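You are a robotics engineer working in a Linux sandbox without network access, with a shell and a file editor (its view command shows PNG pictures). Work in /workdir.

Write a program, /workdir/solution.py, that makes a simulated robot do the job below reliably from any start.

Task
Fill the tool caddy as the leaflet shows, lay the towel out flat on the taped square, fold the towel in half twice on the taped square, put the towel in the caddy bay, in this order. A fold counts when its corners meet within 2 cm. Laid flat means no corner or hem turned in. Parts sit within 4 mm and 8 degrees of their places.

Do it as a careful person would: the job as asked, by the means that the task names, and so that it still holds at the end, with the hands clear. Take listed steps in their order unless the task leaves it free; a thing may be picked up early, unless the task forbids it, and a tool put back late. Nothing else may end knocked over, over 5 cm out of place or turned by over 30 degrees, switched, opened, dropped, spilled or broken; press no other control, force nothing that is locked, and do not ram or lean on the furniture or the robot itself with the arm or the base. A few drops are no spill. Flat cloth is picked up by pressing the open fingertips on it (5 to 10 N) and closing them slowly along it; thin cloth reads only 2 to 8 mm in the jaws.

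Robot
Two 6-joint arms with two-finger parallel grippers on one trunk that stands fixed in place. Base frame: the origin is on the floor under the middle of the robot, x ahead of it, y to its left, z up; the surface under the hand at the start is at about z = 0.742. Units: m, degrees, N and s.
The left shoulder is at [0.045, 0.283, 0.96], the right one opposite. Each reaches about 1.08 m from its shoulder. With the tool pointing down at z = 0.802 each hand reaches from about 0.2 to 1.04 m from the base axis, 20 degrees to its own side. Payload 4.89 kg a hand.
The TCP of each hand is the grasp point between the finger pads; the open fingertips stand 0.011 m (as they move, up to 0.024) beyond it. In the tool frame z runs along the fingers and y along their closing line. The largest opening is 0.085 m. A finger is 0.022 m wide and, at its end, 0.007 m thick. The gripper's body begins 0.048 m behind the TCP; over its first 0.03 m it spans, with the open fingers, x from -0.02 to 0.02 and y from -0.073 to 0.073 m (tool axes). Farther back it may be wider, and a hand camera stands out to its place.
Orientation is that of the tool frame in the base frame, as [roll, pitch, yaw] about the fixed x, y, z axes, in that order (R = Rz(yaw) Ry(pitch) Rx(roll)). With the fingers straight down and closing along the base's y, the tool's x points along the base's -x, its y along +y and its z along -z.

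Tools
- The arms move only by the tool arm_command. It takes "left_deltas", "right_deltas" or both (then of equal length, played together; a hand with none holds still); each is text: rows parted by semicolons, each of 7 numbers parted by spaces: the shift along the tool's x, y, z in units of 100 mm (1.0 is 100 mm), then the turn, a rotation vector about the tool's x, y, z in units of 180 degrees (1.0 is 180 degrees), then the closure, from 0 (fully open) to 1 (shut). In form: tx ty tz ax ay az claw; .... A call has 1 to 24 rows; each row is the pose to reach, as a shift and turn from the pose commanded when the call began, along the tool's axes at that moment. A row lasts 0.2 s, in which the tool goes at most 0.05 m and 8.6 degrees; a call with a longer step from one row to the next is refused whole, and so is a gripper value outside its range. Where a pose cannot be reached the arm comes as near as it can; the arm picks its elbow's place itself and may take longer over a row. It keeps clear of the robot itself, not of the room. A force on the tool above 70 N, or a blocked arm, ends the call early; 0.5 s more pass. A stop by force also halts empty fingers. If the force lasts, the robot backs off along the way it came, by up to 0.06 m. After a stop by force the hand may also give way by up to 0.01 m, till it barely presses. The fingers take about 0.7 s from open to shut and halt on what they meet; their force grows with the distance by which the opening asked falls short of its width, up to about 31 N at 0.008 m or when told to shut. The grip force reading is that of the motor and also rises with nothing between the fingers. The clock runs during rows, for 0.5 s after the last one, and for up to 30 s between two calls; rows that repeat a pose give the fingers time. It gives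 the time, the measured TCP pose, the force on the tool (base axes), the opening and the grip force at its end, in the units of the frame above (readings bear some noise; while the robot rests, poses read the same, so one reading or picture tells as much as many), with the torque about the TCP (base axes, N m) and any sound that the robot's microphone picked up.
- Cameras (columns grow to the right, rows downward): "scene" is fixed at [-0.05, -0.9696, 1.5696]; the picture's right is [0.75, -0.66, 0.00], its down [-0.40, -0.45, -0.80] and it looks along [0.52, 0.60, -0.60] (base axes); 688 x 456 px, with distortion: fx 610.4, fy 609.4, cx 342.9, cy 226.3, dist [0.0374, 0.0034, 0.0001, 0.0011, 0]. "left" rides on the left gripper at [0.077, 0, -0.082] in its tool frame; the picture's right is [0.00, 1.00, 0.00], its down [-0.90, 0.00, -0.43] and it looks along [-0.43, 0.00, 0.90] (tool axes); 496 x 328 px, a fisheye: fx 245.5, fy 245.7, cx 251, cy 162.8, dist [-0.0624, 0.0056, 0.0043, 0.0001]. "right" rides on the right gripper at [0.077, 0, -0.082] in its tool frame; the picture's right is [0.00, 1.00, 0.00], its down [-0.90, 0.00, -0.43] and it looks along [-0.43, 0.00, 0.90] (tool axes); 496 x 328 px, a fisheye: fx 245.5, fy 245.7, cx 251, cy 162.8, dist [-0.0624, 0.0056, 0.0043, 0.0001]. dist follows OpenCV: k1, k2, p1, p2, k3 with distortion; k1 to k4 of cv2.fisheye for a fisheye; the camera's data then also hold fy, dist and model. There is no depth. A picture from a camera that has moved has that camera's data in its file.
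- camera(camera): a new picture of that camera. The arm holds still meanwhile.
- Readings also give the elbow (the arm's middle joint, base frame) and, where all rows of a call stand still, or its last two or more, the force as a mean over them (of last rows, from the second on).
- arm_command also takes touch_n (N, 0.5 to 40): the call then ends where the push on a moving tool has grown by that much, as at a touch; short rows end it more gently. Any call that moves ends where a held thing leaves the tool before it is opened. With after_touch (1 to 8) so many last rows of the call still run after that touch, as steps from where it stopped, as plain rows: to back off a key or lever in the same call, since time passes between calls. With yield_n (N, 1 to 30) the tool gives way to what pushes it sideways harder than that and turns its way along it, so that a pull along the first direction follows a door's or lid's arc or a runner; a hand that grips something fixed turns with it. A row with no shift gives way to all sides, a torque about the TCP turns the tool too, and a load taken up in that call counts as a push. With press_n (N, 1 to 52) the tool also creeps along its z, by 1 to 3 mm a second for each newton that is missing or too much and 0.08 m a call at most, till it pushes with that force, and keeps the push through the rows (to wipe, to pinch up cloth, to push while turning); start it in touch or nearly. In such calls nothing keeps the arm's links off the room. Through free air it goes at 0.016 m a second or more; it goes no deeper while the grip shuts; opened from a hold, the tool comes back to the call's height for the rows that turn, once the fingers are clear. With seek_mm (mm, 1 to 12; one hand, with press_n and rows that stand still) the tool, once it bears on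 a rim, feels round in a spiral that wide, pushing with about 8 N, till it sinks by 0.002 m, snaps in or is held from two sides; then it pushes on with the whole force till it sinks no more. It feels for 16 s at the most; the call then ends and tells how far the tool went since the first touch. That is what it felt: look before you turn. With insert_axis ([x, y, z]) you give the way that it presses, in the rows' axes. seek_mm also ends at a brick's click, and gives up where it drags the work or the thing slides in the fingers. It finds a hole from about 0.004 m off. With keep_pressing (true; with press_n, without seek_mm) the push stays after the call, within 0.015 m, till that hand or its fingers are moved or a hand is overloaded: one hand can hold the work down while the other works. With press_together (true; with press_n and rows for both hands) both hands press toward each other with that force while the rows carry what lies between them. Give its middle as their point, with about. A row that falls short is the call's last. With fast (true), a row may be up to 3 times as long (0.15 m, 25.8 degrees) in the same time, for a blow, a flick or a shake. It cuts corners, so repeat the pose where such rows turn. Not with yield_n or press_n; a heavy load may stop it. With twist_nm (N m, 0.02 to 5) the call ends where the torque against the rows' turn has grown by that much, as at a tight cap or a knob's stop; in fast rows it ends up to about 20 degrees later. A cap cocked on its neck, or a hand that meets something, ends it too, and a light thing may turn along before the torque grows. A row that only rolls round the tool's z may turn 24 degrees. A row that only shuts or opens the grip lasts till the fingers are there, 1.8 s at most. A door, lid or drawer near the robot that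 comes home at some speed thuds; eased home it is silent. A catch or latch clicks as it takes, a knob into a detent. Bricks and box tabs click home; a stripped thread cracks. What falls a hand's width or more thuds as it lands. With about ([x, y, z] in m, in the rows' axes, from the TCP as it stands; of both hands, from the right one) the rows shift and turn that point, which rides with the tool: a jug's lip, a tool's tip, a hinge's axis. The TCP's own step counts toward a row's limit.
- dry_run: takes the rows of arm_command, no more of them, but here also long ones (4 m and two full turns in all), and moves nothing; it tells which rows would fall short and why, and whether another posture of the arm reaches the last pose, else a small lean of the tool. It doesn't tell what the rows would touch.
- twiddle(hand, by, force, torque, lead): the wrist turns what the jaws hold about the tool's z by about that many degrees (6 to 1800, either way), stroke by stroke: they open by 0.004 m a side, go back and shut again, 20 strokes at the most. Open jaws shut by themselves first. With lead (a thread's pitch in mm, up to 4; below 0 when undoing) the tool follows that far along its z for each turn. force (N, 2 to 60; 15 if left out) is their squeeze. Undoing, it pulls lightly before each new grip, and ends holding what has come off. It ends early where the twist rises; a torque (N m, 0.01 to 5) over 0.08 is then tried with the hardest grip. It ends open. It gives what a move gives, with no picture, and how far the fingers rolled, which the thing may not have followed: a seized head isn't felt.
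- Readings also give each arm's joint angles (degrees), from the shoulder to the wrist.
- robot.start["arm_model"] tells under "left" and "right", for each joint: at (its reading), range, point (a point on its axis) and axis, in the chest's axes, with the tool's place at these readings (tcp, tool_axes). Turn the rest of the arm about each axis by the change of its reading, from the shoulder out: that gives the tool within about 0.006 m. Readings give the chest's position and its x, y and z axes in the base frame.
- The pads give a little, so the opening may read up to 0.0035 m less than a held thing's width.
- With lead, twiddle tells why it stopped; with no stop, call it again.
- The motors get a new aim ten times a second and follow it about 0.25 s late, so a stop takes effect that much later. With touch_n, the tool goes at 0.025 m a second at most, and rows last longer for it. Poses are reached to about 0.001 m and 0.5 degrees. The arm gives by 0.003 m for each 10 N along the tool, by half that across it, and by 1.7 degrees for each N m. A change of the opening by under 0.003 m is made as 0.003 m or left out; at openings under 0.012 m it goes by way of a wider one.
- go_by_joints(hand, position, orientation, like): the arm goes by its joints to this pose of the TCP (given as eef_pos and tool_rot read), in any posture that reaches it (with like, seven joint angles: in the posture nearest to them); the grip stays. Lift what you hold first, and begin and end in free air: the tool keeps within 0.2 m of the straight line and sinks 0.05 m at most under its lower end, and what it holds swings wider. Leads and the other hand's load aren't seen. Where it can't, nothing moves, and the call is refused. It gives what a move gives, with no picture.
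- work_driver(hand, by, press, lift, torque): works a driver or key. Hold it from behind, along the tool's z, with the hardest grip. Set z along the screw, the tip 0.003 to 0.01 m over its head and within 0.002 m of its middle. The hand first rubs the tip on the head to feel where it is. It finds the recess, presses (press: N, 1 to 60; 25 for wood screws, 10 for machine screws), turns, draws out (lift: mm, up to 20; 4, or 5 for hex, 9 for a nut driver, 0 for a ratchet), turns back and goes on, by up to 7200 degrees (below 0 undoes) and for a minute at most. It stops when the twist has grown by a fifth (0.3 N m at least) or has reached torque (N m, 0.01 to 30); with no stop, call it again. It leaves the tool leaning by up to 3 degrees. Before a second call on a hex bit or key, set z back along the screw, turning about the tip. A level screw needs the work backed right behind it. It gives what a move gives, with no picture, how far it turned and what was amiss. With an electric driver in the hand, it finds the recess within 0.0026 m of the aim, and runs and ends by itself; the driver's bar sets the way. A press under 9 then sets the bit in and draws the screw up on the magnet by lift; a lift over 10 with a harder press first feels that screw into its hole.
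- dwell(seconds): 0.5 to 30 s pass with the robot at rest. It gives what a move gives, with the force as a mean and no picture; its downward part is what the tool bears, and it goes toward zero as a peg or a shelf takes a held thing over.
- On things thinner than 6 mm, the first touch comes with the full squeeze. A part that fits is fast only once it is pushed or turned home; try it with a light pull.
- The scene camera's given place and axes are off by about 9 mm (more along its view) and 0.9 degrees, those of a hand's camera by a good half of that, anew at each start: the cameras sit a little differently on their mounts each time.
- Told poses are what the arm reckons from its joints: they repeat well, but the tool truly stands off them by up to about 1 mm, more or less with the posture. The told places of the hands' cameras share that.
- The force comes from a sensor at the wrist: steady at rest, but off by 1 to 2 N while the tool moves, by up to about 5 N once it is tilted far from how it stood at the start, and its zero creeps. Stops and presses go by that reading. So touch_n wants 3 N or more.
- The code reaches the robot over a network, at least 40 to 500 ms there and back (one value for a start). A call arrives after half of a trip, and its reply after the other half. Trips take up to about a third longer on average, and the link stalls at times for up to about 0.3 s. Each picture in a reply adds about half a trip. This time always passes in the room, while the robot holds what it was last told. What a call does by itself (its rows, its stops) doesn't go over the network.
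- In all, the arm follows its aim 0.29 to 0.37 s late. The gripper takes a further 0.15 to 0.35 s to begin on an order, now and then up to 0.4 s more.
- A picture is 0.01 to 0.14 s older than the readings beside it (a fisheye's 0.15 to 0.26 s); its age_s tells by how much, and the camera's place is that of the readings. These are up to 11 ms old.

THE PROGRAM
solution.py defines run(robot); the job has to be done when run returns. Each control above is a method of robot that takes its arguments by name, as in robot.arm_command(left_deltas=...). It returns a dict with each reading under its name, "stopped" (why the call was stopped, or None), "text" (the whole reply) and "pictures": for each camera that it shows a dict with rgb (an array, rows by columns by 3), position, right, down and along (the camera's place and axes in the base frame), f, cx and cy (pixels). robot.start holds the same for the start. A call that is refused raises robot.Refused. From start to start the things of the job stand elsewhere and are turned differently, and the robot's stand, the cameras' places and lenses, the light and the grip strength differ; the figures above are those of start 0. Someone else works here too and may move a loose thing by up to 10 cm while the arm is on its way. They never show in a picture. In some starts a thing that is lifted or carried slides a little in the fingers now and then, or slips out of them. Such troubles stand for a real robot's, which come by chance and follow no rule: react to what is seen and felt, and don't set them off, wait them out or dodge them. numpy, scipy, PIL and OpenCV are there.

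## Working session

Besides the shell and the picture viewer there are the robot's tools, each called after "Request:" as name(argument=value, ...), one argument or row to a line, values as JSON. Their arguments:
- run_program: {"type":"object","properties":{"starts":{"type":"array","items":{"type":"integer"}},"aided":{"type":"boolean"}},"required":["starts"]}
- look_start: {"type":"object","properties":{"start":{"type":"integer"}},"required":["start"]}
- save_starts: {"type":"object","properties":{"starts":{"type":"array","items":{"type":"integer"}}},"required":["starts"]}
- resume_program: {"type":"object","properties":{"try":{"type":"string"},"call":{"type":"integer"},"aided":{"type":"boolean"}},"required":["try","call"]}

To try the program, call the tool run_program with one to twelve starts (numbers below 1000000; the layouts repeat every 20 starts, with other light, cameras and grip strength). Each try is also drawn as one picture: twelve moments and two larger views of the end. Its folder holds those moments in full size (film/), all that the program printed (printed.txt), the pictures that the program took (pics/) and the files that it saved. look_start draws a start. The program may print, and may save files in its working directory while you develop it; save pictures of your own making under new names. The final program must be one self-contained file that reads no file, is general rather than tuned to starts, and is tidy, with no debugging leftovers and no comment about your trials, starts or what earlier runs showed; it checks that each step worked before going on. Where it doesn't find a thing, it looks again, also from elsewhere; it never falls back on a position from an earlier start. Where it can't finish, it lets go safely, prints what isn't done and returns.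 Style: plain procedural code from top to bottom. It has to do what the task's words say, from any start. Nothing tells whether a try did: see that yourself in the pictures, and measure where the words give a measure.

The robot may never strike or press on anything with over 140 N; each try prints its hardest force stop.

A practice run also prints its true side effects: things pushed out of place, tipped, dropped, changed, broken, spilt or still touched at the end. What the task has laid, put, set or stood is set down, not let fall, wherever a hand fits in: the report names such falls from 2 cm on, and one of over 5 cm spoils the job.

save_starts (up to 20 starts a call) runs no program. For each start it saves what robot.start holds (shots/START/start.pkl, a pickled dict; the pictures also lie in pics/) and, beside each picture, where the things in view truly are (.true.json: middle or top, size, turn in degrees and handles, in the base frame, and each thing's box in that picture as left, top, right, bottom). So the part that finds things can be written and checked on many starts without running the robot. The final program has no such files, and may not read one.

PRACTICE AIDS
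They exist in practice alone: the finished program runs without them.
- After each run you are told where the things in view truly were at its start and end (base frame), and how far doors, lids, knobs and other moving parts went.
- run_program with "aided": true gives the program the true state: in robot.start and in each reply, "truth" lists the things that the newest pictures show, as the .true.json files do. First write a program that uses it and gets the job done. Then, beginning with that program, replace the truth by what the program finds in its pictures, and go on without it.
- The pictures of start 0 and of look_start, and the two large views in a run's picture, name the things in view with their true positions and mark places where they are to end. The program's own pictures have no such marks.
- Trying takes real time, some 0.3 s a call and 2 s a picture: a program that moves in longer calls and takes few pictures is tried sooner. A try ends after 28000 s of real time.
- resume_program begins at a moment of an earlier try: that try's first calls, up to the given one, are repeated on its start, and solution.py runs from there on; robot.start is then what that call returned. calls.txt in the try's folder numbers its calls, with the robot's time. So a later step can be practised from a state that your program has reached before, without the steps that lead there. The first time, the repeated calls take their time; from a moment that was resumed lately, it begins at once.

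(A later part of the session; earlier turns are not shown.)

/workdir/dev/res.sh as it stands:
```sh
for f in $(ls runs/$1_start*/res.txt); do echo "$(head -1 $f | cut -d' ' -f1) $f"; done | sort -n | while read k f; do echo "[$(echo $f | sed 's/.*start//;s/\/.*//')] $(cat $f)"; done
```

```bash
cd /workdir; bash dev/res.sh 024 | sed 's/np.float64//g;s/01:[0-9]* 12:[0-9]* 23:[0-9]* 03:[0-9]*//' | cut -c1-150
```

```text
[71] 0 (0, 1, 0.04, 0.05, 0.02, 0.0, 0.08, 0.05, 0.02, 0.02, 4, 0.06)
lay ((0.0015, 0.0024), (0.259))  z[1,1,1,2] open 0.98 top 14
  hang [0.002, 0.0055] True [-0.2, -0.1] 2-1:[26,5,5]3-0:[3,3,10]
 f1 2-1:[13,5,0] 3-0:[8,4,-4] top 15
  hang [0.0035] True [-0.3] 0-1:[23,-34,-2] 2-1:[-9,38,-31] 3-1:[2,-209,-31] top 182 SPREAD 247
 f2 0-1:[22,-16,1] 2-1:[6,91,0] 3-1:[24,-171,2] top 44 SPREAD 262
  lift 0.0029 0.0029 0-1:[13,-29,0] 2-1:[33,79,-2] 3-1:[-30,-129,72] top 86 SPREAD 229
 bay 0-1:[15,-12,-7] 2-1:[0,71,-5] 3-1:[39,-169,-7] top 45 SPREAD 243
[65] 1 (0, 1, 0.04, 0.05, 0.04, 0.004, 0.08, 0.06, 0.04, 0.02, 4, 0.2)
   missed ['right']
lay ((0.0015, 0.0015), (0.268))  z[2,1,6,10] open 0.88 top 26
[70] 2 (0, -1, 0.04, 0.05, 0.02, 0.0, 0.065, 0.05, 0.02, 0.028, 4, 0.06)
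lay ((0.002, 0.0024), (0.27))  z[1,4,6,2] open 1.00 top 11
  hang [0.002, 0.0056] True [0.1, 0.5] 2-1:[21,12,4]3-0:[9,-5,9]
 f1 2-1:[7,7,0] 3-0:[25,0,-1] top 25
  hang [0.0056] True [-0.2] 0-1:[-6,-6,-5] 2-1:[6,10,4] 3-1:[-9,-11,1] top 178 SPREAD 25
 f2 0-1:[-4,0,-2] 2-1:[16,-21,-2] 3-1:[9,-31,0] top 30 SPREAD 33
  lift 0.0027 0.0027 0-1:[-2,1,-2] 2-1:[14,-27,-1] 3-1:[6,-26,-1] top 77 SPREAD 32
FAILED Unfinished('an arm was stopped on its way')
[68] 3 (0, -1, 0.04, 0.05, 0.04, 0.004, 0.065, 0.06, 0.04, 0.028, 4, 0.2)
lay ((0.0024, 0.0016), (0.268))  z[2,1,9,1] open 1.00 top 10
  hang [0.0019, 0.0079] False [-0.9, 1.1] 2-1:[253,16,6]3-0:[310,15,-1]
 f1 2-1:[286,25,8] 3-0:[297,25,-1] top 23
  hang [0.0019] True [-0.6] 0-1:[167,-179,1] 2-1:[229,34,49] 3-1:[222,22,46] top 193 SPREAD 244
 f2 0-1:[156,-200,2] 2-1:[249,-63,9] 3-1:[235,-62,10] top 39 SPREAD 257
  lift 0.0032 0.0032 0-1:[112,14,198] 2-1:[156,41,72] 3-1:[163,10,73] top 219 SPREAD 227
 bay 0-1:[72,-233,-6] 2-1:[168,-102,-9] 3-1:[134,-90,-16] top 45 SPREAD 243
[85] 4 (3, 1, 0.06, 0.05, 0.02, 0.0, 0.05, 0.05, 0.02, 0.02, 8, 0.06)
lay ((0.0021, 0.0015), (0.281))  z[1,1,1,1] open 0.99 top 8
  hang [0.0081, 0.0084] False [-0.1, 0.3] 2-1:[317,14,0]3-0:[320,14,0]
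 f1 2-1:[317,14,0] 3-0:[320,14,0] top 24
  hang [0.0021] True [-0.3] 0-1:[-7,-9,-2] 2-1:[207,16,-24] 3-1:[75,-180,-24] top 180 SPREAD 236
 f2 0-1:[-9,-5,-1] 2-1:[212,53,-1] 3-1:[89,-151,-1] top 47 SPREAD 238
  lift 0.0069 0.0024 0-1:[-10,1,-2] 2-1:[199,-57,-2] 3-1:[0,-175,-1] top 68 SPREAD 231
 bay 0-1:[-10,3,-5] 2-1:[162,-12,14] 3-1:[69,39,18] top 47 SPREAD 173
[61] 5 (3, 1, 0.06, 0.045, 0.04, 0.002, 0.08, 0.045, 0.04, 0.02, 8, 0.2)
lay ((0.0019, 0.0024), (0.26))  z[3,1,5,1] open 0.99 top 15
  hang [0.0019, 0.0019] True [-0.2, 0.9] 2-1:[31,23,8]3-0:[7,17,-23]
 f1 2-1:[19,27,2] 3-0:[-15,27,11] top 16
  hang [0.0036] True [-0.5] 0-1:[-3,-63,-39] 2-1:[11,-38,-53] 3-1:[-2,-55,-25] top 189 SPREAD 74
 f2 0-1:[21,-16,-12] 2-1:[25,37,-10] 3-1:[17,8,-8] top 35 SPREAD 53
  lift 0.0065 0.0024 0-1:[21,-35,3] 2-1:[9,0,-30] 3-1:[11,-24,-2] top 208 SPREAD 49
 bay 0-1:[10,-63,-6] 2-1:[7,25,1] 3-1:[7,-29,-6] top 36 SPREAD 88
[89] 6 (3, -1, 0.06, 0.05, 0.02, 0.0, 0.095, 0.05, 0.02, 0.014, 8, 0.06)
lay ((0.0015, 0.0019), (0.262))  z[3,1,1,2] open 0.99 top 10
  hang [0.0019, 0.0019] True [-1.4, 1.3] 2-1:[-1,51,1]3-0:[12,-9,8]
 f1 2-1:[8,64,0] 3-0:[10,-19,0] top 27
  hang [0.0093] True [0.0] 0-1:[8,-40,-49] 2-1:[-38,30,-71] 3-1:[-8,-38,-67] top 188 SPREAD 86
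 f2 0-1:[-6,40,0] 2-1:[-46,62,3] 3-1:[-11,38,-2] top 36 SPREAD 77
  lift 0.0028 0.0025 0-1:[2,43,-2] 2-1:[-4,62,-3] 3-1:[-4,42,-3] top 67 SPREAD 62
 bay 0-1:[-8,39,0] 2-1:[9,60,-1] 3-1:[-5,36,0] top 33 SPREAD 60
[81] 7 (3, -1, 0.06, 0.06, 0.04, 0.002, 0.08, 0.07, 0.04, 0.014, 8, 0.2)
lay ((0.0021, 0.0023), (0.258))  z[1,1,3,1] open 0.98 top 14
  hang [0.0028, 0.0113] False [-7.2, 6.2] 2-1:[7,16,4]3-0:[23,-3,-1]
 f1 2-1:[31,17,0] 3-0:[69,22,0] top 32
  hang [0.0069] True [-0.1] 0-1:[13,-46,-38] 2-1:[1,24,14] 3-1:[32,-17,-7] top 192 SPREAD 88
 f2 0-1:[-11,40,-3] 2-1:[21,-17,0] 3-1:[31,-25,5] top 40 SPREAD 77
  lift 0.0023 0.0023 0-1:[-37,58,0] 2-1:[27,-63,71] 3-1:[-13,-91,49] top 209 SPREAD 158
 bay 0-1:[-52,34,-9] 2-1:[84,-109,-5] 3-1:[61,-144,-4] top 56 SPREAD 210
[88] 8 (3, 1, 0.025, 0.05, 0.02, 0.0, 0.065, 0.05, 0.0, 0.028, 8, 0.06)
   missed ['left']
   missed ['left']
   missed ['left']
lay ((0.03, 0.0024), (0.297))  z[3,2,2,6] open 0.31 top 29
[90] 9 (3, -1, 0.025, 0.05, 0.04, 0.002, 0.05, 0.06, 0.04, 0.035, 6, 0.06)
   missed ['left']
   missed ['left']
   missed ['left']
FAILED TypeError("'NoneType' object is not subscriptable")
[91] 10 (0, -1, 0.04, 0.05, 0.0, 0.0, 0.08, 0.05, 0.06, 0.02, 0, 0.06)
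lay ((0.002, 0.0024), (0.259))  z[1,1,1,2] open 0.98 top 12
  hang [0.006, 0.0044] True [0.3, -0.2] 2-1:[11,6,5]3-0:[14,4,9]
 f1 2-1:[14,6,0] 3-0:[34,9,0] top 17
  hang [0.0112] True [-0.7] 0-1:[-171,-193,0] 2-1:[-55,6,26] 3-1:[-52,-26,43] top 180 SPREAD 257
 f2 0-1:[-145,-222,0] 2-1:[-40,-57,2] 3-1:[-33,-73,2] top 45 SPREAD 265
  lift 0.0028 0.002 0-1:[-165,-199,-5] 2-1:[-52,-110,-5] 3-1:[-54,-123,-5] top 67 SPREAD 258
 bay 0-1:[-103,-52,0] 2-1:[-29,-116,7] 3-1:[-32,-115,5] top 42 SPREAD 119
[69] 11 (0, 1, 0.04, 0.05, 0.06, 0.0, 0.095, 0.06, 0.02, 0.024, 12, 0.06)
lay ((0.0015, 0.002), (0.268))  z[3,1,1,1] open 0.99 top 10
  hang [0.002, 0.0048] True [0.8, 0.8] 2-1:[21,7,5]3-0:[5,3,8]
 f1 2-1:[16,5,2] 3-0:[9,3,-4] top 16
  hang [0.0048] True [-0.3] 0-1:[-25,-46,-3] 2-1:[6,-24,-3] 3-1:[-12,-43,-1] top 194 SPREAD 52
 f2 0-1:[6,-4,-5] 2-1:[9,2,-2] 3-1:[15,0,-4] top 31 SPREAD 15
  lift 0.0068 0.002 0-1:[4,-2,-4] 2-1:[8,2,0] 3-1:[14,-1,-3] top 69 SPREAD 14
 bay 0-1:[7,6,-5] 2-1:[12,13,1] 3-1:[18,11,-4] top 31 SPREAD 21
```

```bash
cd /workdir; ls; wc -l prog.py solution.py dev/*.py; cat prog.py
```

```text
__pycache__
dev
pics
prog.py
runs
shots
solution.py
start0
v
  689 prog.py
   42 solution.py
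   44 dev/ba.py
   19 dev/cal.py
    9 dev/ed.py
   88 dev/exp008.py
   92 dev/exp011.py
   99 dev/exp014.py
   12 dev/jaws.py
  168 dev/lib0.py
   16 dev/mont.py
    9 dev/moves.py
   19 dev/off.py
   16 dev/show.py
   22 dev/show2.py
   10 dev/sides.py
    9 dev/sum1.py
  152 dev/tw.py
   27 dev/vis0.py
   63 dev/wrap.py
 1605 total
"""Fills the tool caddy, lays the towel flat, folds it twice and puts it in the caddy's bay."""
from types import SimpleNamespace

import cv2
import numpy as np
from scipy.ndimage import gaussian_filter1d, map_coordinates
from scipy.optimize import least_squares
from scipy.spatial.transform import Rotation

# Lengths are in metres and angles in degrees. The place of a thing on the table is (x, y, yaw).
X, Y, Z = np.eye(3)
HANDS = ("left", "right")
TABLE = 0.742
OPEN = 0.085
CAMERA = np.array([0.077, 0.0, -0.082])      # in the tool frame
TABLE_COLOUR = np.array([0.51, 0.685, 0.60])  # where white is (1, 1, 1)

# The caddy's frame lies in the middle of its block; the bay is at -x and the holes run along y.
BLOCK_TOP = 0.770
BLOCK_SIZE = (0.074, 0.244)
CADDY_MIDDLE, CADDY_SIZE = -0.115, (0.310, 0.250)
BAY_MIDDLE, BAY_SIZE, BAY_FLOOR = -0.152, (0.228, 0.242), 0.746
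# The tray's frame lies in its middle; the parts stand along x.
TRAY_SIZE, TRAY_RIM, TRAY_FLOOR = (0.300, 0.085), 0.7545, 0.746
BOWL_RADIUS = 0.0238                          # inside the rim of the mortar and of the sieve
CARRY_HEIGHT = 0.865                          # of a carried part's foot: over the tallest standing part
CELL = 0.0015                                 # of the maps of the table on which the towel is traced
SQUARE, TAPE = 0.458, 0.019                   # the taped square's outer side, and the tape's width

# In the leaflet's order. stand: x on the tray; hole, bore, floor: y, radius and bottom of its hole;
# grip: the TCP's height over its foot; width: what the jaws read; turn: the hand's yaw on the tray;
# colour: of a tall part's shaft (the two bowls have none).
PARTS = [SimpleNamespace(**dict(zip("name colour height stand hole bore floor grip width turn".split(), row))) for row in (
    ("mortar", None, 0.030, -0.113, 0.0894, 0.0247, 0.760, 0.036, 0.058, 0),
    ("sieve", None, 0.028, -0.040, 0.0218, 0.0228, 0.762, 0.037, 0.050, 0),
    ("pestle", "white", 0.074, 0.018, -0.0304, 0.0108, 0.748, 0.064, 0.014, 0),
    ("brush", "red", 0.102, 0.069, -0.0693, 0.0067, 0.748, 0.064, 0.012, 0),
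    ("spatula", "yellow", 0.112, 0.120, -0.1053, 0.0045, 0.748, 0.069, 0.008, 90))]


class Unfinished(Exception):
    """A step could not be done."""


# ---------------------------------------------------------------- geometry

def unit(v):
    return np.asarray(v, float) / np.linalg.norm(v)


def heading(yaw):
    return np.array([np.cos(np.radians(yaw)), np.sin(np.radians(yaw)), 0.0])


def bearing(v):
    return np.degrees(np.arctan2(v[1], v[0]))


def nearest(angle, to, period=360):
    return (angle - to + period / 2) % period - period / 2 + to


def level(p, z):
    return np.array([p[0], p[1], z])


def placed(place, points):
    """Points given in the frame of a thing on the table, in the base frame."""
    return Rotation.from_euler("z", place[2], degrees=True).apply(points) + level(place, 0.0)


def relative(place, points):
    """Points in the base frame, in the frame of a thing on the table."""
    return Rotation.from_euler("z", -place[2], degrees=True).apply(points - level(place, 0.0))


def down(yaw, pitch=0.0):
    """Fingers down and closing across the heading yaw, the camera behind them; pitch tips them ahead."""
    return Rotation.from_euler("ZY", [yaw, 180 - pitch], degrees=True)


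def finger_length(gap):
    """How far the fingertips stand beyond the TCP."""
    return np.interp(gap, [0, 0.02, 0.035, 0.05, 0.06, 0.07, 0.085],
                     [0.024, 0.0238, 0.023, 0.0215, 0.0195, 0.017, 0.012])


def arm_stretch(hand, p, turn):
    """How far the wrist is from the shoulder, in the plane of the arm."""
    side = 1 if hand == "left" else -1
    axis = turn.apply(Z)
    wrist = p - 0.242 * axis - [0.06, 0.42 * side, 0.96]
    azimuth = bearing(wrist) + side * np.degrees(np.arcsin(min(1.0, 0.134 / np.hypot(*wrist[:2]))))
    normal = heading(azimuth + 90)
    wrist = wrist - 0.1 * unit(np.cross(axis, normal))
    return np.linalg.norm(wrist - normal * (wrist @ normal))


def leaned(hand, p, turn, limit=0.80):
    """The orientation turn, leaned away from the shoulder as far as it takes to reach p."""
    axis = unit(np.cross(p - [0.06, 0.42 if hand == "left" else -0.42, 0], Z))
    for angle in range(0, 60, 2):
        lean = Rotation.from_rotvec(axis * angle, degrees=True) * turn
        if arm_stretch(hand, p, lean) < limit:
            break
    return lean


# ---------------------------------------------------------------- moving

def pose(bot, hand):
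    return (np.array(bot.reading[hand + "_eef_pos"]),
            Rotation.from_euler("xyz", bot.reading[hand + "_tool_rot"], degrees=True))


def gap(bot, hand):
    return bot.reading[hand + "_finger_gap"]


def plan_rows(bot, ways, step, rows):
    """Cuts the ways of one or both hands into rows that pass their waypoints at the same moments."""
    paths = {hand: [(*pose(bot, hand), bot.opening[hand])] for hand in ways}
    for k in range(max(map(len, ways.values()))):
        legs, count = {}, rows
        for hand, way in ways.items():
            start = paths[hand][-1]
            given = (*way[min(k, len(way) - 1)], None, None, None)
            p, turn, opening = (old if new is None else new for old, new in zip(start, given))
            legs[hand] = start, p - start[0], (start[1].inv() * turn).as_rotvec(), opening - start[2]
            count = max(count, np.linalg.norm(legs[hand][1]) / step, np.degrees(np.linalg.norm(legs[hand][2])) / 8)
        count = int(np.ceil(count))
        for hand, ((p, turn, opening), shift, spin, widen) in legs.items():
            paths[hand] += [(p + f * shift, turn * Rotation.from_rotvec(f * spin), opening + f * widen)
                            for f in np.arange(1, count + 1) / count]
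    return paths


def move(bot, ways, step=0.045, rows=1, hold=0, **options):
    """Moves the hands through waypoints (TCP place, orientation, opening; None or left out keeps it).

    Returns False where a touch, a force or the arm's reach cut the move short.
    """
    paths = {hand: path + path[-1:] * hold for hand, path in plan_rows(bot, ways, step, rows).items()}
    for first in range(0, len(paths[next(iter(ways))]) - 1, 24):
        deltas = {}
        for hand, path in paths.items():
            origin, back = path[first][0], path[first][1].inv()
            lines = []
            for p, turn, opening in path[first + 1:first + 25]:
                row = [*back.apply(p - origin) * 10, *(back * turn).as_rotvec() / np.pi, np.clip(1 - opening / OPEN, 0, 1)]
                lines.append(" ".join("%.5f" % v for v in row))
                bot.opening[hand] = opening
            deltas[hand + "_deltas"] = ";".join(lines)
        bot.reading = bot.robot.arm_command(**deltas, **options)
        if bot.reading["stopped"] or "out of reach" in bot.reading["text"]:
            return False
    return True


def travel(bot, ways, **how):
    """A move through free air, which has to arrive."""
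    if not move(bot, ways, **how):
        ends = {hand: path[-1][0] for hand, path in plan_rows(bot, ways, 1.0, 1).items()}
        if bot.reading["stopped"] or any(np.linalg.norm(pose(bot, h)[0] - ends[h]) > 0.02 for h in ways):
            raise Unfinished("an arm was stopped on its way")


def hop(bot, hand, p, turn, opening=None, height=0.90):
    """Goes to a pose, staying over height on the way."""
    here, held = pose(bot, hand)
    way = [(p, turn, opening)]
    if p[2] < height:
        way.insert(0, (level(p, height), leaned(hand, level(p, height), turn), opening))
    if here[2] < height - 0.002:
        way.insert(0, (level(here, height), leaned(hand, level(here, height), held)))
    travel(bot, {hand: way})


# ---------------------------------------------------------------- seeing

def project(pic, points):
    """Pixel coordinates (column, row) of points in the base frame."""
    q = (points - pic.position) @ pic.axes.T
    r = np.hypot(q[..., 0], q[..., 1]) + 1e-12
    angle = np.arctan2(r, q[..., 2])
    scale = angle * np.polyval([*pic.dist[::-1], 1.0], np.minimum(angle, 1.4) ** 2) / r
    return pic.centre + pic.focal * scale[..., None] * q[..., :2]


def sample(pic, image, points):
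    uv = project(pic, points)
    return map_coordinates(image, [uv[..., 1], uv[..., 0]], order=1, output=float)


def remounted(pic, error):
    """The picture with its camera shifted (error[:3]) and turned (error[3:], radians) in its own axes."""
    position, axes = pic.told
    return SimpleNamespace(**{**vars(pic), "position": position + error[:3] @ axes,
                              "axes": Rotation.from_rotvec(error[3:]).as_matrix().T @ axes})


def white_balance(rgb):
    """The gains that give the green table top its known colour."""
    pixels = rgb.reshape(-1, 3)
    pixels = pixels[(pixels[:, 1] > 35) & (pixels[:, 1] > pixels[:, 2]) & (pixels[:, 1] < 240)]
    greenness = np.log(pixels[:, 1] / (pixels[:, 0] + 1))
    return TABLE_COLOUR / np.median(pixels[greenness > np.percentile(greenness, 92) - 0.08], axis=0)


def ramp(v, low, high):
    return np.clip((v - low) / (high - low), 0, 1)


def describe(raw, error, gain, tcp, turn, opening):
    """A hand camera's picture as maps of its colours, and of where the fingers leave the view free."""
    told = np.array(raw["position"]), np.array([raw["right"], raw["down"], raw["along"]])
    pic = remounted(SimpleNamespace(told=told, dist=list(raw["dist"]), centre=np.array([raw["cx"], raw["cy"]]),
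                                    focal=np.array([raw["f"], raw["fy"]])), error)
    pic.rgb = (raw["rgb"] * gain).astype(np.float32)
    red, green, blue = np.log(cv2.GaussianBlur(pic.rgb, (0, 0), 0.7) + 0.03).transpose(2, 0, 1)
    pic.light = pic.rgb.mean(axis=2)
    lit = ramp(pic.light, 0.15, 0.25)
    pic.blue = ramp(blue - green, 0.15, 0.35) * ramp(pic.light, 0.05, 0.12)
    pic.green = ramp(green - red, 0.10, 0.20) * ramp(blue - green, 0.15, 0.0) * lit
    pic.yellow = ramp(green - blue, 0.35, 0.7) * lit
    pic.brass = cv2.dilate(ramp(green - blue, 0.25, 0.4) * (1 - pic.green) * lit, np.ones((7, 7)))
    pic.red = ramp(red - green, 0.3, 0.6) * (1 - pic.yellow) * lit
    pic.white = ramp(pic.light, 0.35, 0.55) * (1 - pic.green) * (1 - pic.blue) * (1 - pic.yellow) * (1 - pic.red)

    free = cv2.morphologyEx((raw["rgb"].max(axis=2) > 12).astype(np.uint8), cv2.MORPH_CLOSE, np.ones((41, 41)))
< truncated lines 285-439 >
...)
    empty = sample(pic, pic.white + pic.yellow + pic.red, spot + points * 0.6).mean() < 0.1
    return level(rim.place, BLOCK_TOP) if empty and rim.agree.mean() > 0.6 and abs(rim.swell) < 0.002 else None


def sight_holes(pic, caddy):
    """The holes that a picture shows, as a sighting for fit_mount."""
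    found = [(find_hole(pic, caddy, part), [0, part.hole, BLOCK_TOP]) for part in PARTS]
    found = np.array([pair for pair in found if pair[0] is not None]).reshape(-1, 2, 3).repeat(2, axis=0)
    return pic, found[:, 0], found[:, 1], np.tile([X, Y], (len(found) // 2, 1))


def find_tray(pic, known=None):
    """The tray's place, close to where it is known to have been or else anywhere on the table; or None."""
    if known is None:
        place, score = match(pic, tray_pattern, (0.55, -0.35), 0.3, range(-90, 90, 5), TRAY_RIM, 0.005)
    else:
        place, score = match(pic, tray_pattern, known, 0.03, known[2] + np.arange(-9, 10, 3), TRAY_RIM, 0.004)
    rim = fit_outline(pic, -pic.rgb[..., 0], rectangle(TRAY_SIZE, TRAY_RIM), place, (0.01, 0.005, 0.003))
    ends = rim.agree[abs(rectangle(TRAY_SIZE, TRAY_RIM)[1][:, 0]) > 0]
    return rim.place if score > 0.6 and rim.agree.mean() > 0.3 and ends.mean() > 0.2 else None


def find_bowl(pic, part, around, span, foot):
    """The foot of the mortar or the sieve, standing upright at the height foot; or None."""
    z = foot + part.height
    points, normals = circle(BOWL_RADIUS, 0.0, 32)
    bare = (1 - pic.green) * (1 - pic.blue) * pic.free
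    spots = grid(level(around, 0), (2 * span, 2 * span), 0.0015, z).reshape(-1, 1, 3)
    spots = spots[sample(pic, bare * (pic.light < 0.75), spots + 0.7 * points[::4]).mean(axis=1) > 0.7]
    rim, inside = (sample(pic, pic.light, spots + points + side * normals) for side in (0.0012, -0.003))
    score = np.log((rim + 0.05) / (inside + 0.05)).clip(-0.2, 0.2).mean(axis=1) / 0.2
    score *= (sample(pic, pic.brass, spots + points).mean(axis=1) > 0.3) == (part.name == "sieve")
    if not (score > 0.7).any():
        return None
    fit = fit_outline(pic, pic.light, circle(BOWL_RADIUS, z), level(spots[score.argmax(), 0], 0), (0.003, 0.002))
    return level(fit.place, foot) if fit.agree.mean() > 0.5 else None


def is_seated(pic, caddy, part):
    """Whether the picture shows the part upright in its hole."""
    foot = placed(caddy, [0, part.hole, part.floor])
    if part.colour is None:
        seen = find_bowl(pic, part, foot, 0.015, part.floor)
        return seen is not None and np.linalg.norm(seen - foot) < 0.007
    shafts = grid(level(foot, 0), (0.014, 0.014), 0.001, foot[2]).reshape(-1, 1, 3) + np.outer(np.arange(0.028, 0.056, 0.002), Z)
    return sample(pic, getattr(pic, part.colour), shafts).mean(axis=1).max() > 0.5


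def search(bot, find, what):
    """Looks over the right half of the table from one point after another until find sees its thing."""
    for x, y, yaw in ((0.58, -0.24, 0), (0.56, -0.40, 0), (0.62, -0.12, 0), (0.45, -0.3, 0), (0.55, -0.45, 60)):
        place = find(look_from(bot, "right", np.array([x, y, 1.2]), yaw, -12))
        if place is not None:
            return place
    raise Unfinished("the %s was not found" % what)


def placing_yaw(caddy):
    """The hand's yaw over the block: jaws across the row, camera on the side of the holes still empty."""
    return nearest(caddy[2] + 90, 45)


def calibrate_right(bot):
    """Finds the caddy and, from its holes seen from all sides, how the right camera sits."""
    for _ in range(3):
        bot.caddy = search(bot, find_caddy, "caddy")
        sightings = []
        for shift, z, turn in ((0.05, 0.98, -90), (0, 0.895, -135), (0, 0.895, -85), (0, 0.895, -35),
                               (0, 0.895, 15), (-0.04, 0.96, 0)):
            hop(bot, "right", placed(bot.caddy, [0, shift, z]), down(placing_yaw(bot.caddy) + turn), OPEN, 0.89)
            pic = look(bot, "right")
            caddy = find_caddy(pic, bot.caddy)
            if caddy is None:
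                break
            sightings.append(sight_holes(pic, caddy))
        sightings = [s for s in sightings if len(s[1]) >= 6]
        if len(sightings) >= 5:
            mount, caddy, misfit = fit_mount(sightings, bot.caddy)
            if misfit < 0.5:
                bot.mount["right"], bot.caddy = mount, caddy
                return
    raise Unfinished("the caddy's holes could not be measured")


def locate_part(bot, part):
    """Looks at a part from close above. Gives its foot and the yaw to grip it with."""
    foot = placed(bot.tray, [part.stand, 0, TRAY_FLOOR])
    for _ in range(6):
        yaw = bot.tray[2] + part.turn
        pic = look_from(bot, "right", level(foot, 0.975) - 0.02 * heading(yaw), yaw, 0, OPEN)
        if part.colour is None:
            seen = find_bowl(pic, part, foot, 0.12, foot[2])
            if seen is None:
                seen = search(bot, lambda view: find_bowl(view, part, foot, 0.25, TRAY_FLOOR), part.name)
            raised = (within(relative(bot.tray, seen), (0, 0), TRAY_SIZE)
                      or within(relative(bot.caddy, seen), (BAY_MIDDLE, 0), BAY_SIZE))
            seen[2] = TRAY_FLOOR if raised else TABLE
        else:
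            tray = find_tray(pic, bot.tray)
            bot.tray = search(bot, find_tray, "tray") if tray is None else tray
            seen = placed(bot.tray, [part.stand, 0, TRAY_FLOOR])
        if np.linalg.norm(seen - foot) < 0.012 and seen[2] == foot[2] and pose(bot, "right")[0][2] < 0.95:
            return seen, bot.tray[2] + part.turn
        foot = seen
    raise Unfinished("the %s was not found" % part.name)


def holds(bot, part):
    return bot.opening["right"] == 0 and abs(gap(bot, "right") - part.width) < 0.004


def carry_part(bot, part, way, **how):
    """Moves the right hand with a part in it. False if the part has slipped out."""
    arrived = move(bot, {"right": way}, **how)
    if not arrived and holds(bot, part) and "left the tool" not in str(bot.reading["stopped"]):
        raise Unfinished("the hand with the %s was stopped on its way" % part.name)
    return arrived and holds(bot, part)


def let_go_of_part(bot, part):
    move(bot, {"right": [(None, None, part.width + 0.016)]})
    travel(bot, {"right": [(level(pose(bot, "right")[0], max(0.90, pose(bot, "right")[0][2])),)]}, step=0.03)


def pick_part(bot, part):
    """Lifts a part clear of the others. Gives where its foot is in the tool frame, or None if it isn't held."""
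    foot, yaw = locate_part(bot, part)
    grip = foot + part.grip * Z
    hop(bot, "right", foot + (part.height + 0.03) * Z, down(yaw), min(OPEN, part.width + 0.03), 0.893)
    if move(bot, {"right": [(grip, down(yaw))]}, touch_n=6):
        move(bot, {"right": [(grip, down(yaw), part.width + 0.008)]})
        move(bot, {"right": [(None, None, 0.0)]})
    tcp, turn = pose(bot, "right")
    if (holds(bot, part) and carry_part(bot, part, [(tcp + 0.03 * Z,)], step=0.01)
            and carry_part(bot, part, [(level(tcp, CARRY_HEIGHT + part.grip),)], step=0.03)):
        return turn.inv().apply(foot - tcp) * [1, 0, 1]
    let_go_of_part(bot, part)
    return None


def locate_hole(bot, part):
    """Looks at the part's hole from close above, past the part in the jaws. None if that has slipped out."""
    for back in (0.015, 0.0, 0.03, 0.015):
        turn = down(placing_yaw(bot.caddy))
        tcp = placed(bot.caddy, [0, part.hole, CARRY_HEIGHT + part.grip]) - turn.apply((CAMERA[0] - back) * X)
        if not carry_part(bot, part, [(tcp, turn)]):
            return None
        pic = look(bot, "right")
        caddy = find_caddy(pic, bot.caddy)
        bot.caddy = search(bot, find_caddy, "caddy") if caddy is None else caddy
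        hole = None if caddy is None else find_hole(pic, caddy, part)
        if hole is not None:
            return hole
    raise Unfinished("the hole for the %s was not found" % part.name)


def insert_part(bot, part, foot):
    """Lowers the held part to the bottom of its hole, feeling for the hole if it meets the rim."""
    def depth():
        return BLOCK_TOP - pose(bot, "right")[0][2] + foot[2]

    for _ in range(4):
        hole = locate_hole(bot, part)
        turn = down(placing_yaw(bot.caddy))
        at_rim = None if hole is None else hole - turn.apply(foot)
        if hole is None or not carry_part(bot, part, [(level(at_rim, CARRY_HEIGHT + part.grip), turn),
                                                      (at_rim + 0.022 * Z,)], step=0.03):
            return False
        if move(bot, {"right": [(at_rim + 0.003 * Z, turn)]}, touch_n=4):
            move(bot, {"right": [(at_rim + (part.floor - BLOCK_TOP - 0.005) * Z, turn)]}, step=0.002, touch_n=4)
        if depth() < BLOCK_TOP - part.floor - 0.002:
            move(bot, {"right": [()]}, rows=10, press_n=5)
        if depth() < 0.005:
            move(bot, {"right": [()]}, rows=3, press_n=8, seek_mm=4)
        if depth() > 0.005:
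            return True
        if not carry_part(bot, part, [(level(pose(bot, "right")[0], CARRY_HEIGHT + part.grip),)], step=0.02):
            return False
    raise Unfinished("the %s would not go into its hole" % part.name)


def square_blade(bot, part):
    """Pinches the seated spatula's flat blade, which turns it along the row."""
    tcp, turn = pose(bot, "right")
    move(bot, {"right": [(None, None, 0.022)]})
    travel(bot, {"right": [(tcp + (part.height - part.grip + 0.006) * Z, turn)]}, step=0.02)
    move(bot, {"right": [(None, None, 0.0)]}, rows=8, hold=3)


def check_seat(bot, part):
    for back in (0.06, 0.04, 0.08):
        yaw = placing_yaw(bot.caddy)
        pic = look_from(bot, "right", placed(bot.caddy, [0, part.hole, 0.98]) - back * heading(yaw), yaw, 0, OPEN)
        caddy = find_caddy(pic, bot.caddy)
        bot.caddy = search(bot, find_caddy, "caddy") if caddy is None else caddy
        if is_seated(pic, bot.caddy, part):
            return True
    return False


def seat_part(bot, part):
    for _ in range(5):
        foot = pick_part(bot, part)
        if foot is None:
            continue
        inserted = insert_part(bot, part, foot)
        if inserted and part.name == "spatula":
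            square_blade(bot, part)
        let_go_of_part(bot, part)
        if inserted and check_seat(bot, part):
            return
    raise Unfinished("the %s could not be put in its place" % part.name)


def fill_caddy(bot):
    calibrate_right(bot)
    bot.tray = search(bot, find_tray, "tray")
    for part in PARTS:
        seat_part(bot, part)


# ---------------------------------------------------------------- the taped square

def square_pattern(points):
    return [("yellow", within(points, (0, 0), (SQUARE,) * 2) & ~within(points, (0, 0), (SQUARE - 2 * TAPE,) * 2), 1.0)]


def find_square(pic):
    place, score = match(pic, square_pattern, (0.6, 0.2), 0.25, range(-45, 45, 3), TABLE, 0.006)
    return place if score > 0.4 else None


def sight_tape(pic, square):
    """The edges of the tape that a picture shows, as a sighting for fit_mount."""
    outer, inner = rectangle((SQUARE,) * 2, TABLE, 0.01, 0.025), rectangle((SQUARE - 2 * TAPE,) * 2, TABLE, 0.01)
    points, normals = np.r_[outer[0], inner[0]], np.r_[-outer[1], inner[1]]
    seen = placed(square, points)
    across = placed((0, 0, square[2]), normals)
    steps = np.linspace(-0.02, 0.02, 81)
    lines = seen[:, None] + steps[:, None] * across[:, None]
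    rise = gaussian_filter1d(sample(pic, pic.rgb[..., 0] - pic.rgb[..., 2], lines), 2.5, axis=1, order=1, mode="nearest")
    seen += steps[rise.argmax(axis=1), None] * across
    clear = (sample(pic, pic.yellow * pic.free, seen + 0.006 * across) > 0.5) & (sample(pic, pic.green * pic.free, seen - 0.007 * across) > 0.5)
    return pic, seen[clear], points[clear], normals[clear]


def calibrate_left(bot):
    """Finds the taped square and, from its edges seen from several sides, how the left camera sits."""
    for x, y in ((0.56, 0.22), (0.62, 0.12), (0.48, 0.32)):
        square = find_square(look_from(bot, "left", np.array([x, y, 1.22]), 0, -12, OPEN))
        if square is None:
            continue
        sightings = [sight_tape(look_from(bot, "left", placed(square, eye), yaw, pitch), square) for eye, yaw, pitch in (
            ((-0.02, 0.02, 1.2), 0, -12), ((-0.05, 0.08, 1.12), -70, -5), ((-0.05, -0.03, 1.12), 55, -8),
            ((-0.13, 0.02, 1.06), 0, 8))]
        if min(len(sighting[1]) for sighting in sightings) > 60:
            mount, square, misfit = fit_mount(sightings, square)
            if misfit < 0.6:
                bot.mount["left"], bot.square = mount, square
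                return
    raise Unfinished("the taped square was not found")


# ---------------------------------------------------------------- seeing the towel

def towel_outline(pic, region, z, caddy=None):
    """The outline, anticlockwise, of the red-checked thing within a region (place, size) at the height z; or None."""
    ground = grid(*region, CELL, z)
    cloth = sample(pic, (pic.white + pic.red) * pic.free, ground) > 0.5
    if caddy is not None:
        for rim in (TABLE, BLOCK_TOP):
            hiding = pic.position + (ground - pic.position) * (rim - pic.position[2]) / (z - pic.position[2])
            cloth &= ~within(relative(caddy, hiding.reshape(-1, 3)), (CADDY_MIDDLE, 0), np.add(CADDY_SIZE, 0.008)).reshape(cloth.shape)
    count, labels = cv2.connectedComponents(cv2.morphologyEx(cloth.astype(np.uint8), cv2.MORPH_OPEN, np.ones((3, 3))))
    checks = np.bincount(labels.ravel(), sample(pic, pic.red, ground).ravel(), count)[1:] * CELL ** 2
    if count < 2 or checks.max() < 2e-4:
        return None
    rim = max(cv2.findContours((labels == checks.argmax() + 1).astype(np.uint8), cv2.RETR_EXTERNAL, cv2.CHAIN_APPROX_NONE)[0], key=len)
    return ground[rim[:, 0, 1], rim[:, 0, 0]]


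def fit_sides(outline, yaw=0.0):
    """The corners of the four-sided figure that fits an outline, anticlockwise from the near right one as seen along yaw."""
    yaw = nearest(cv2.minAreaRect(outline[:, :2].astype(np.float32))[2], yaw, 90)
    own = relative((0, 0, yaw), outline)[:, :2]
    own = (own - own.min(axis=0)) / np.ptp(own, axis=0) - 0.5
    lines = []
    for axis, sign in ((0, -1), (1, -1), (0, 1), (1, 1)):
        side = outline[(sign * own[:, axis] > abs(own[:, 1 - axis])) & (abs(own[:, 1 - axis]) < 0.42), :2]
        dx, dy, x, y = cv2.fitLine(side.astype(np.float32), cv2.DIST_L1, 0, 1e-4, 1e-4).ravel()
        lines.append([dy, -dx, dx * y - dy * x])
    corners = np.cross(lines, np.roll(lines, -1, axis=0))
    return np.c_[corners[:, :2] / corners[:, 2:], np.full(4, TABLE)]


def start(robot):
    return SimpleNamespace(robot=robot, reading=robot.start, gain={}, opening={hand: OPEN for hand in HANDS},
                           mount={hand: np.zeros(6) for hand in HANDS})


def run(robot):
    bot = start(robot)
    hop(bot, "left", np.array([0.45, 0.45, 1.05]), down(0))
    fill_caddy(bot)
```

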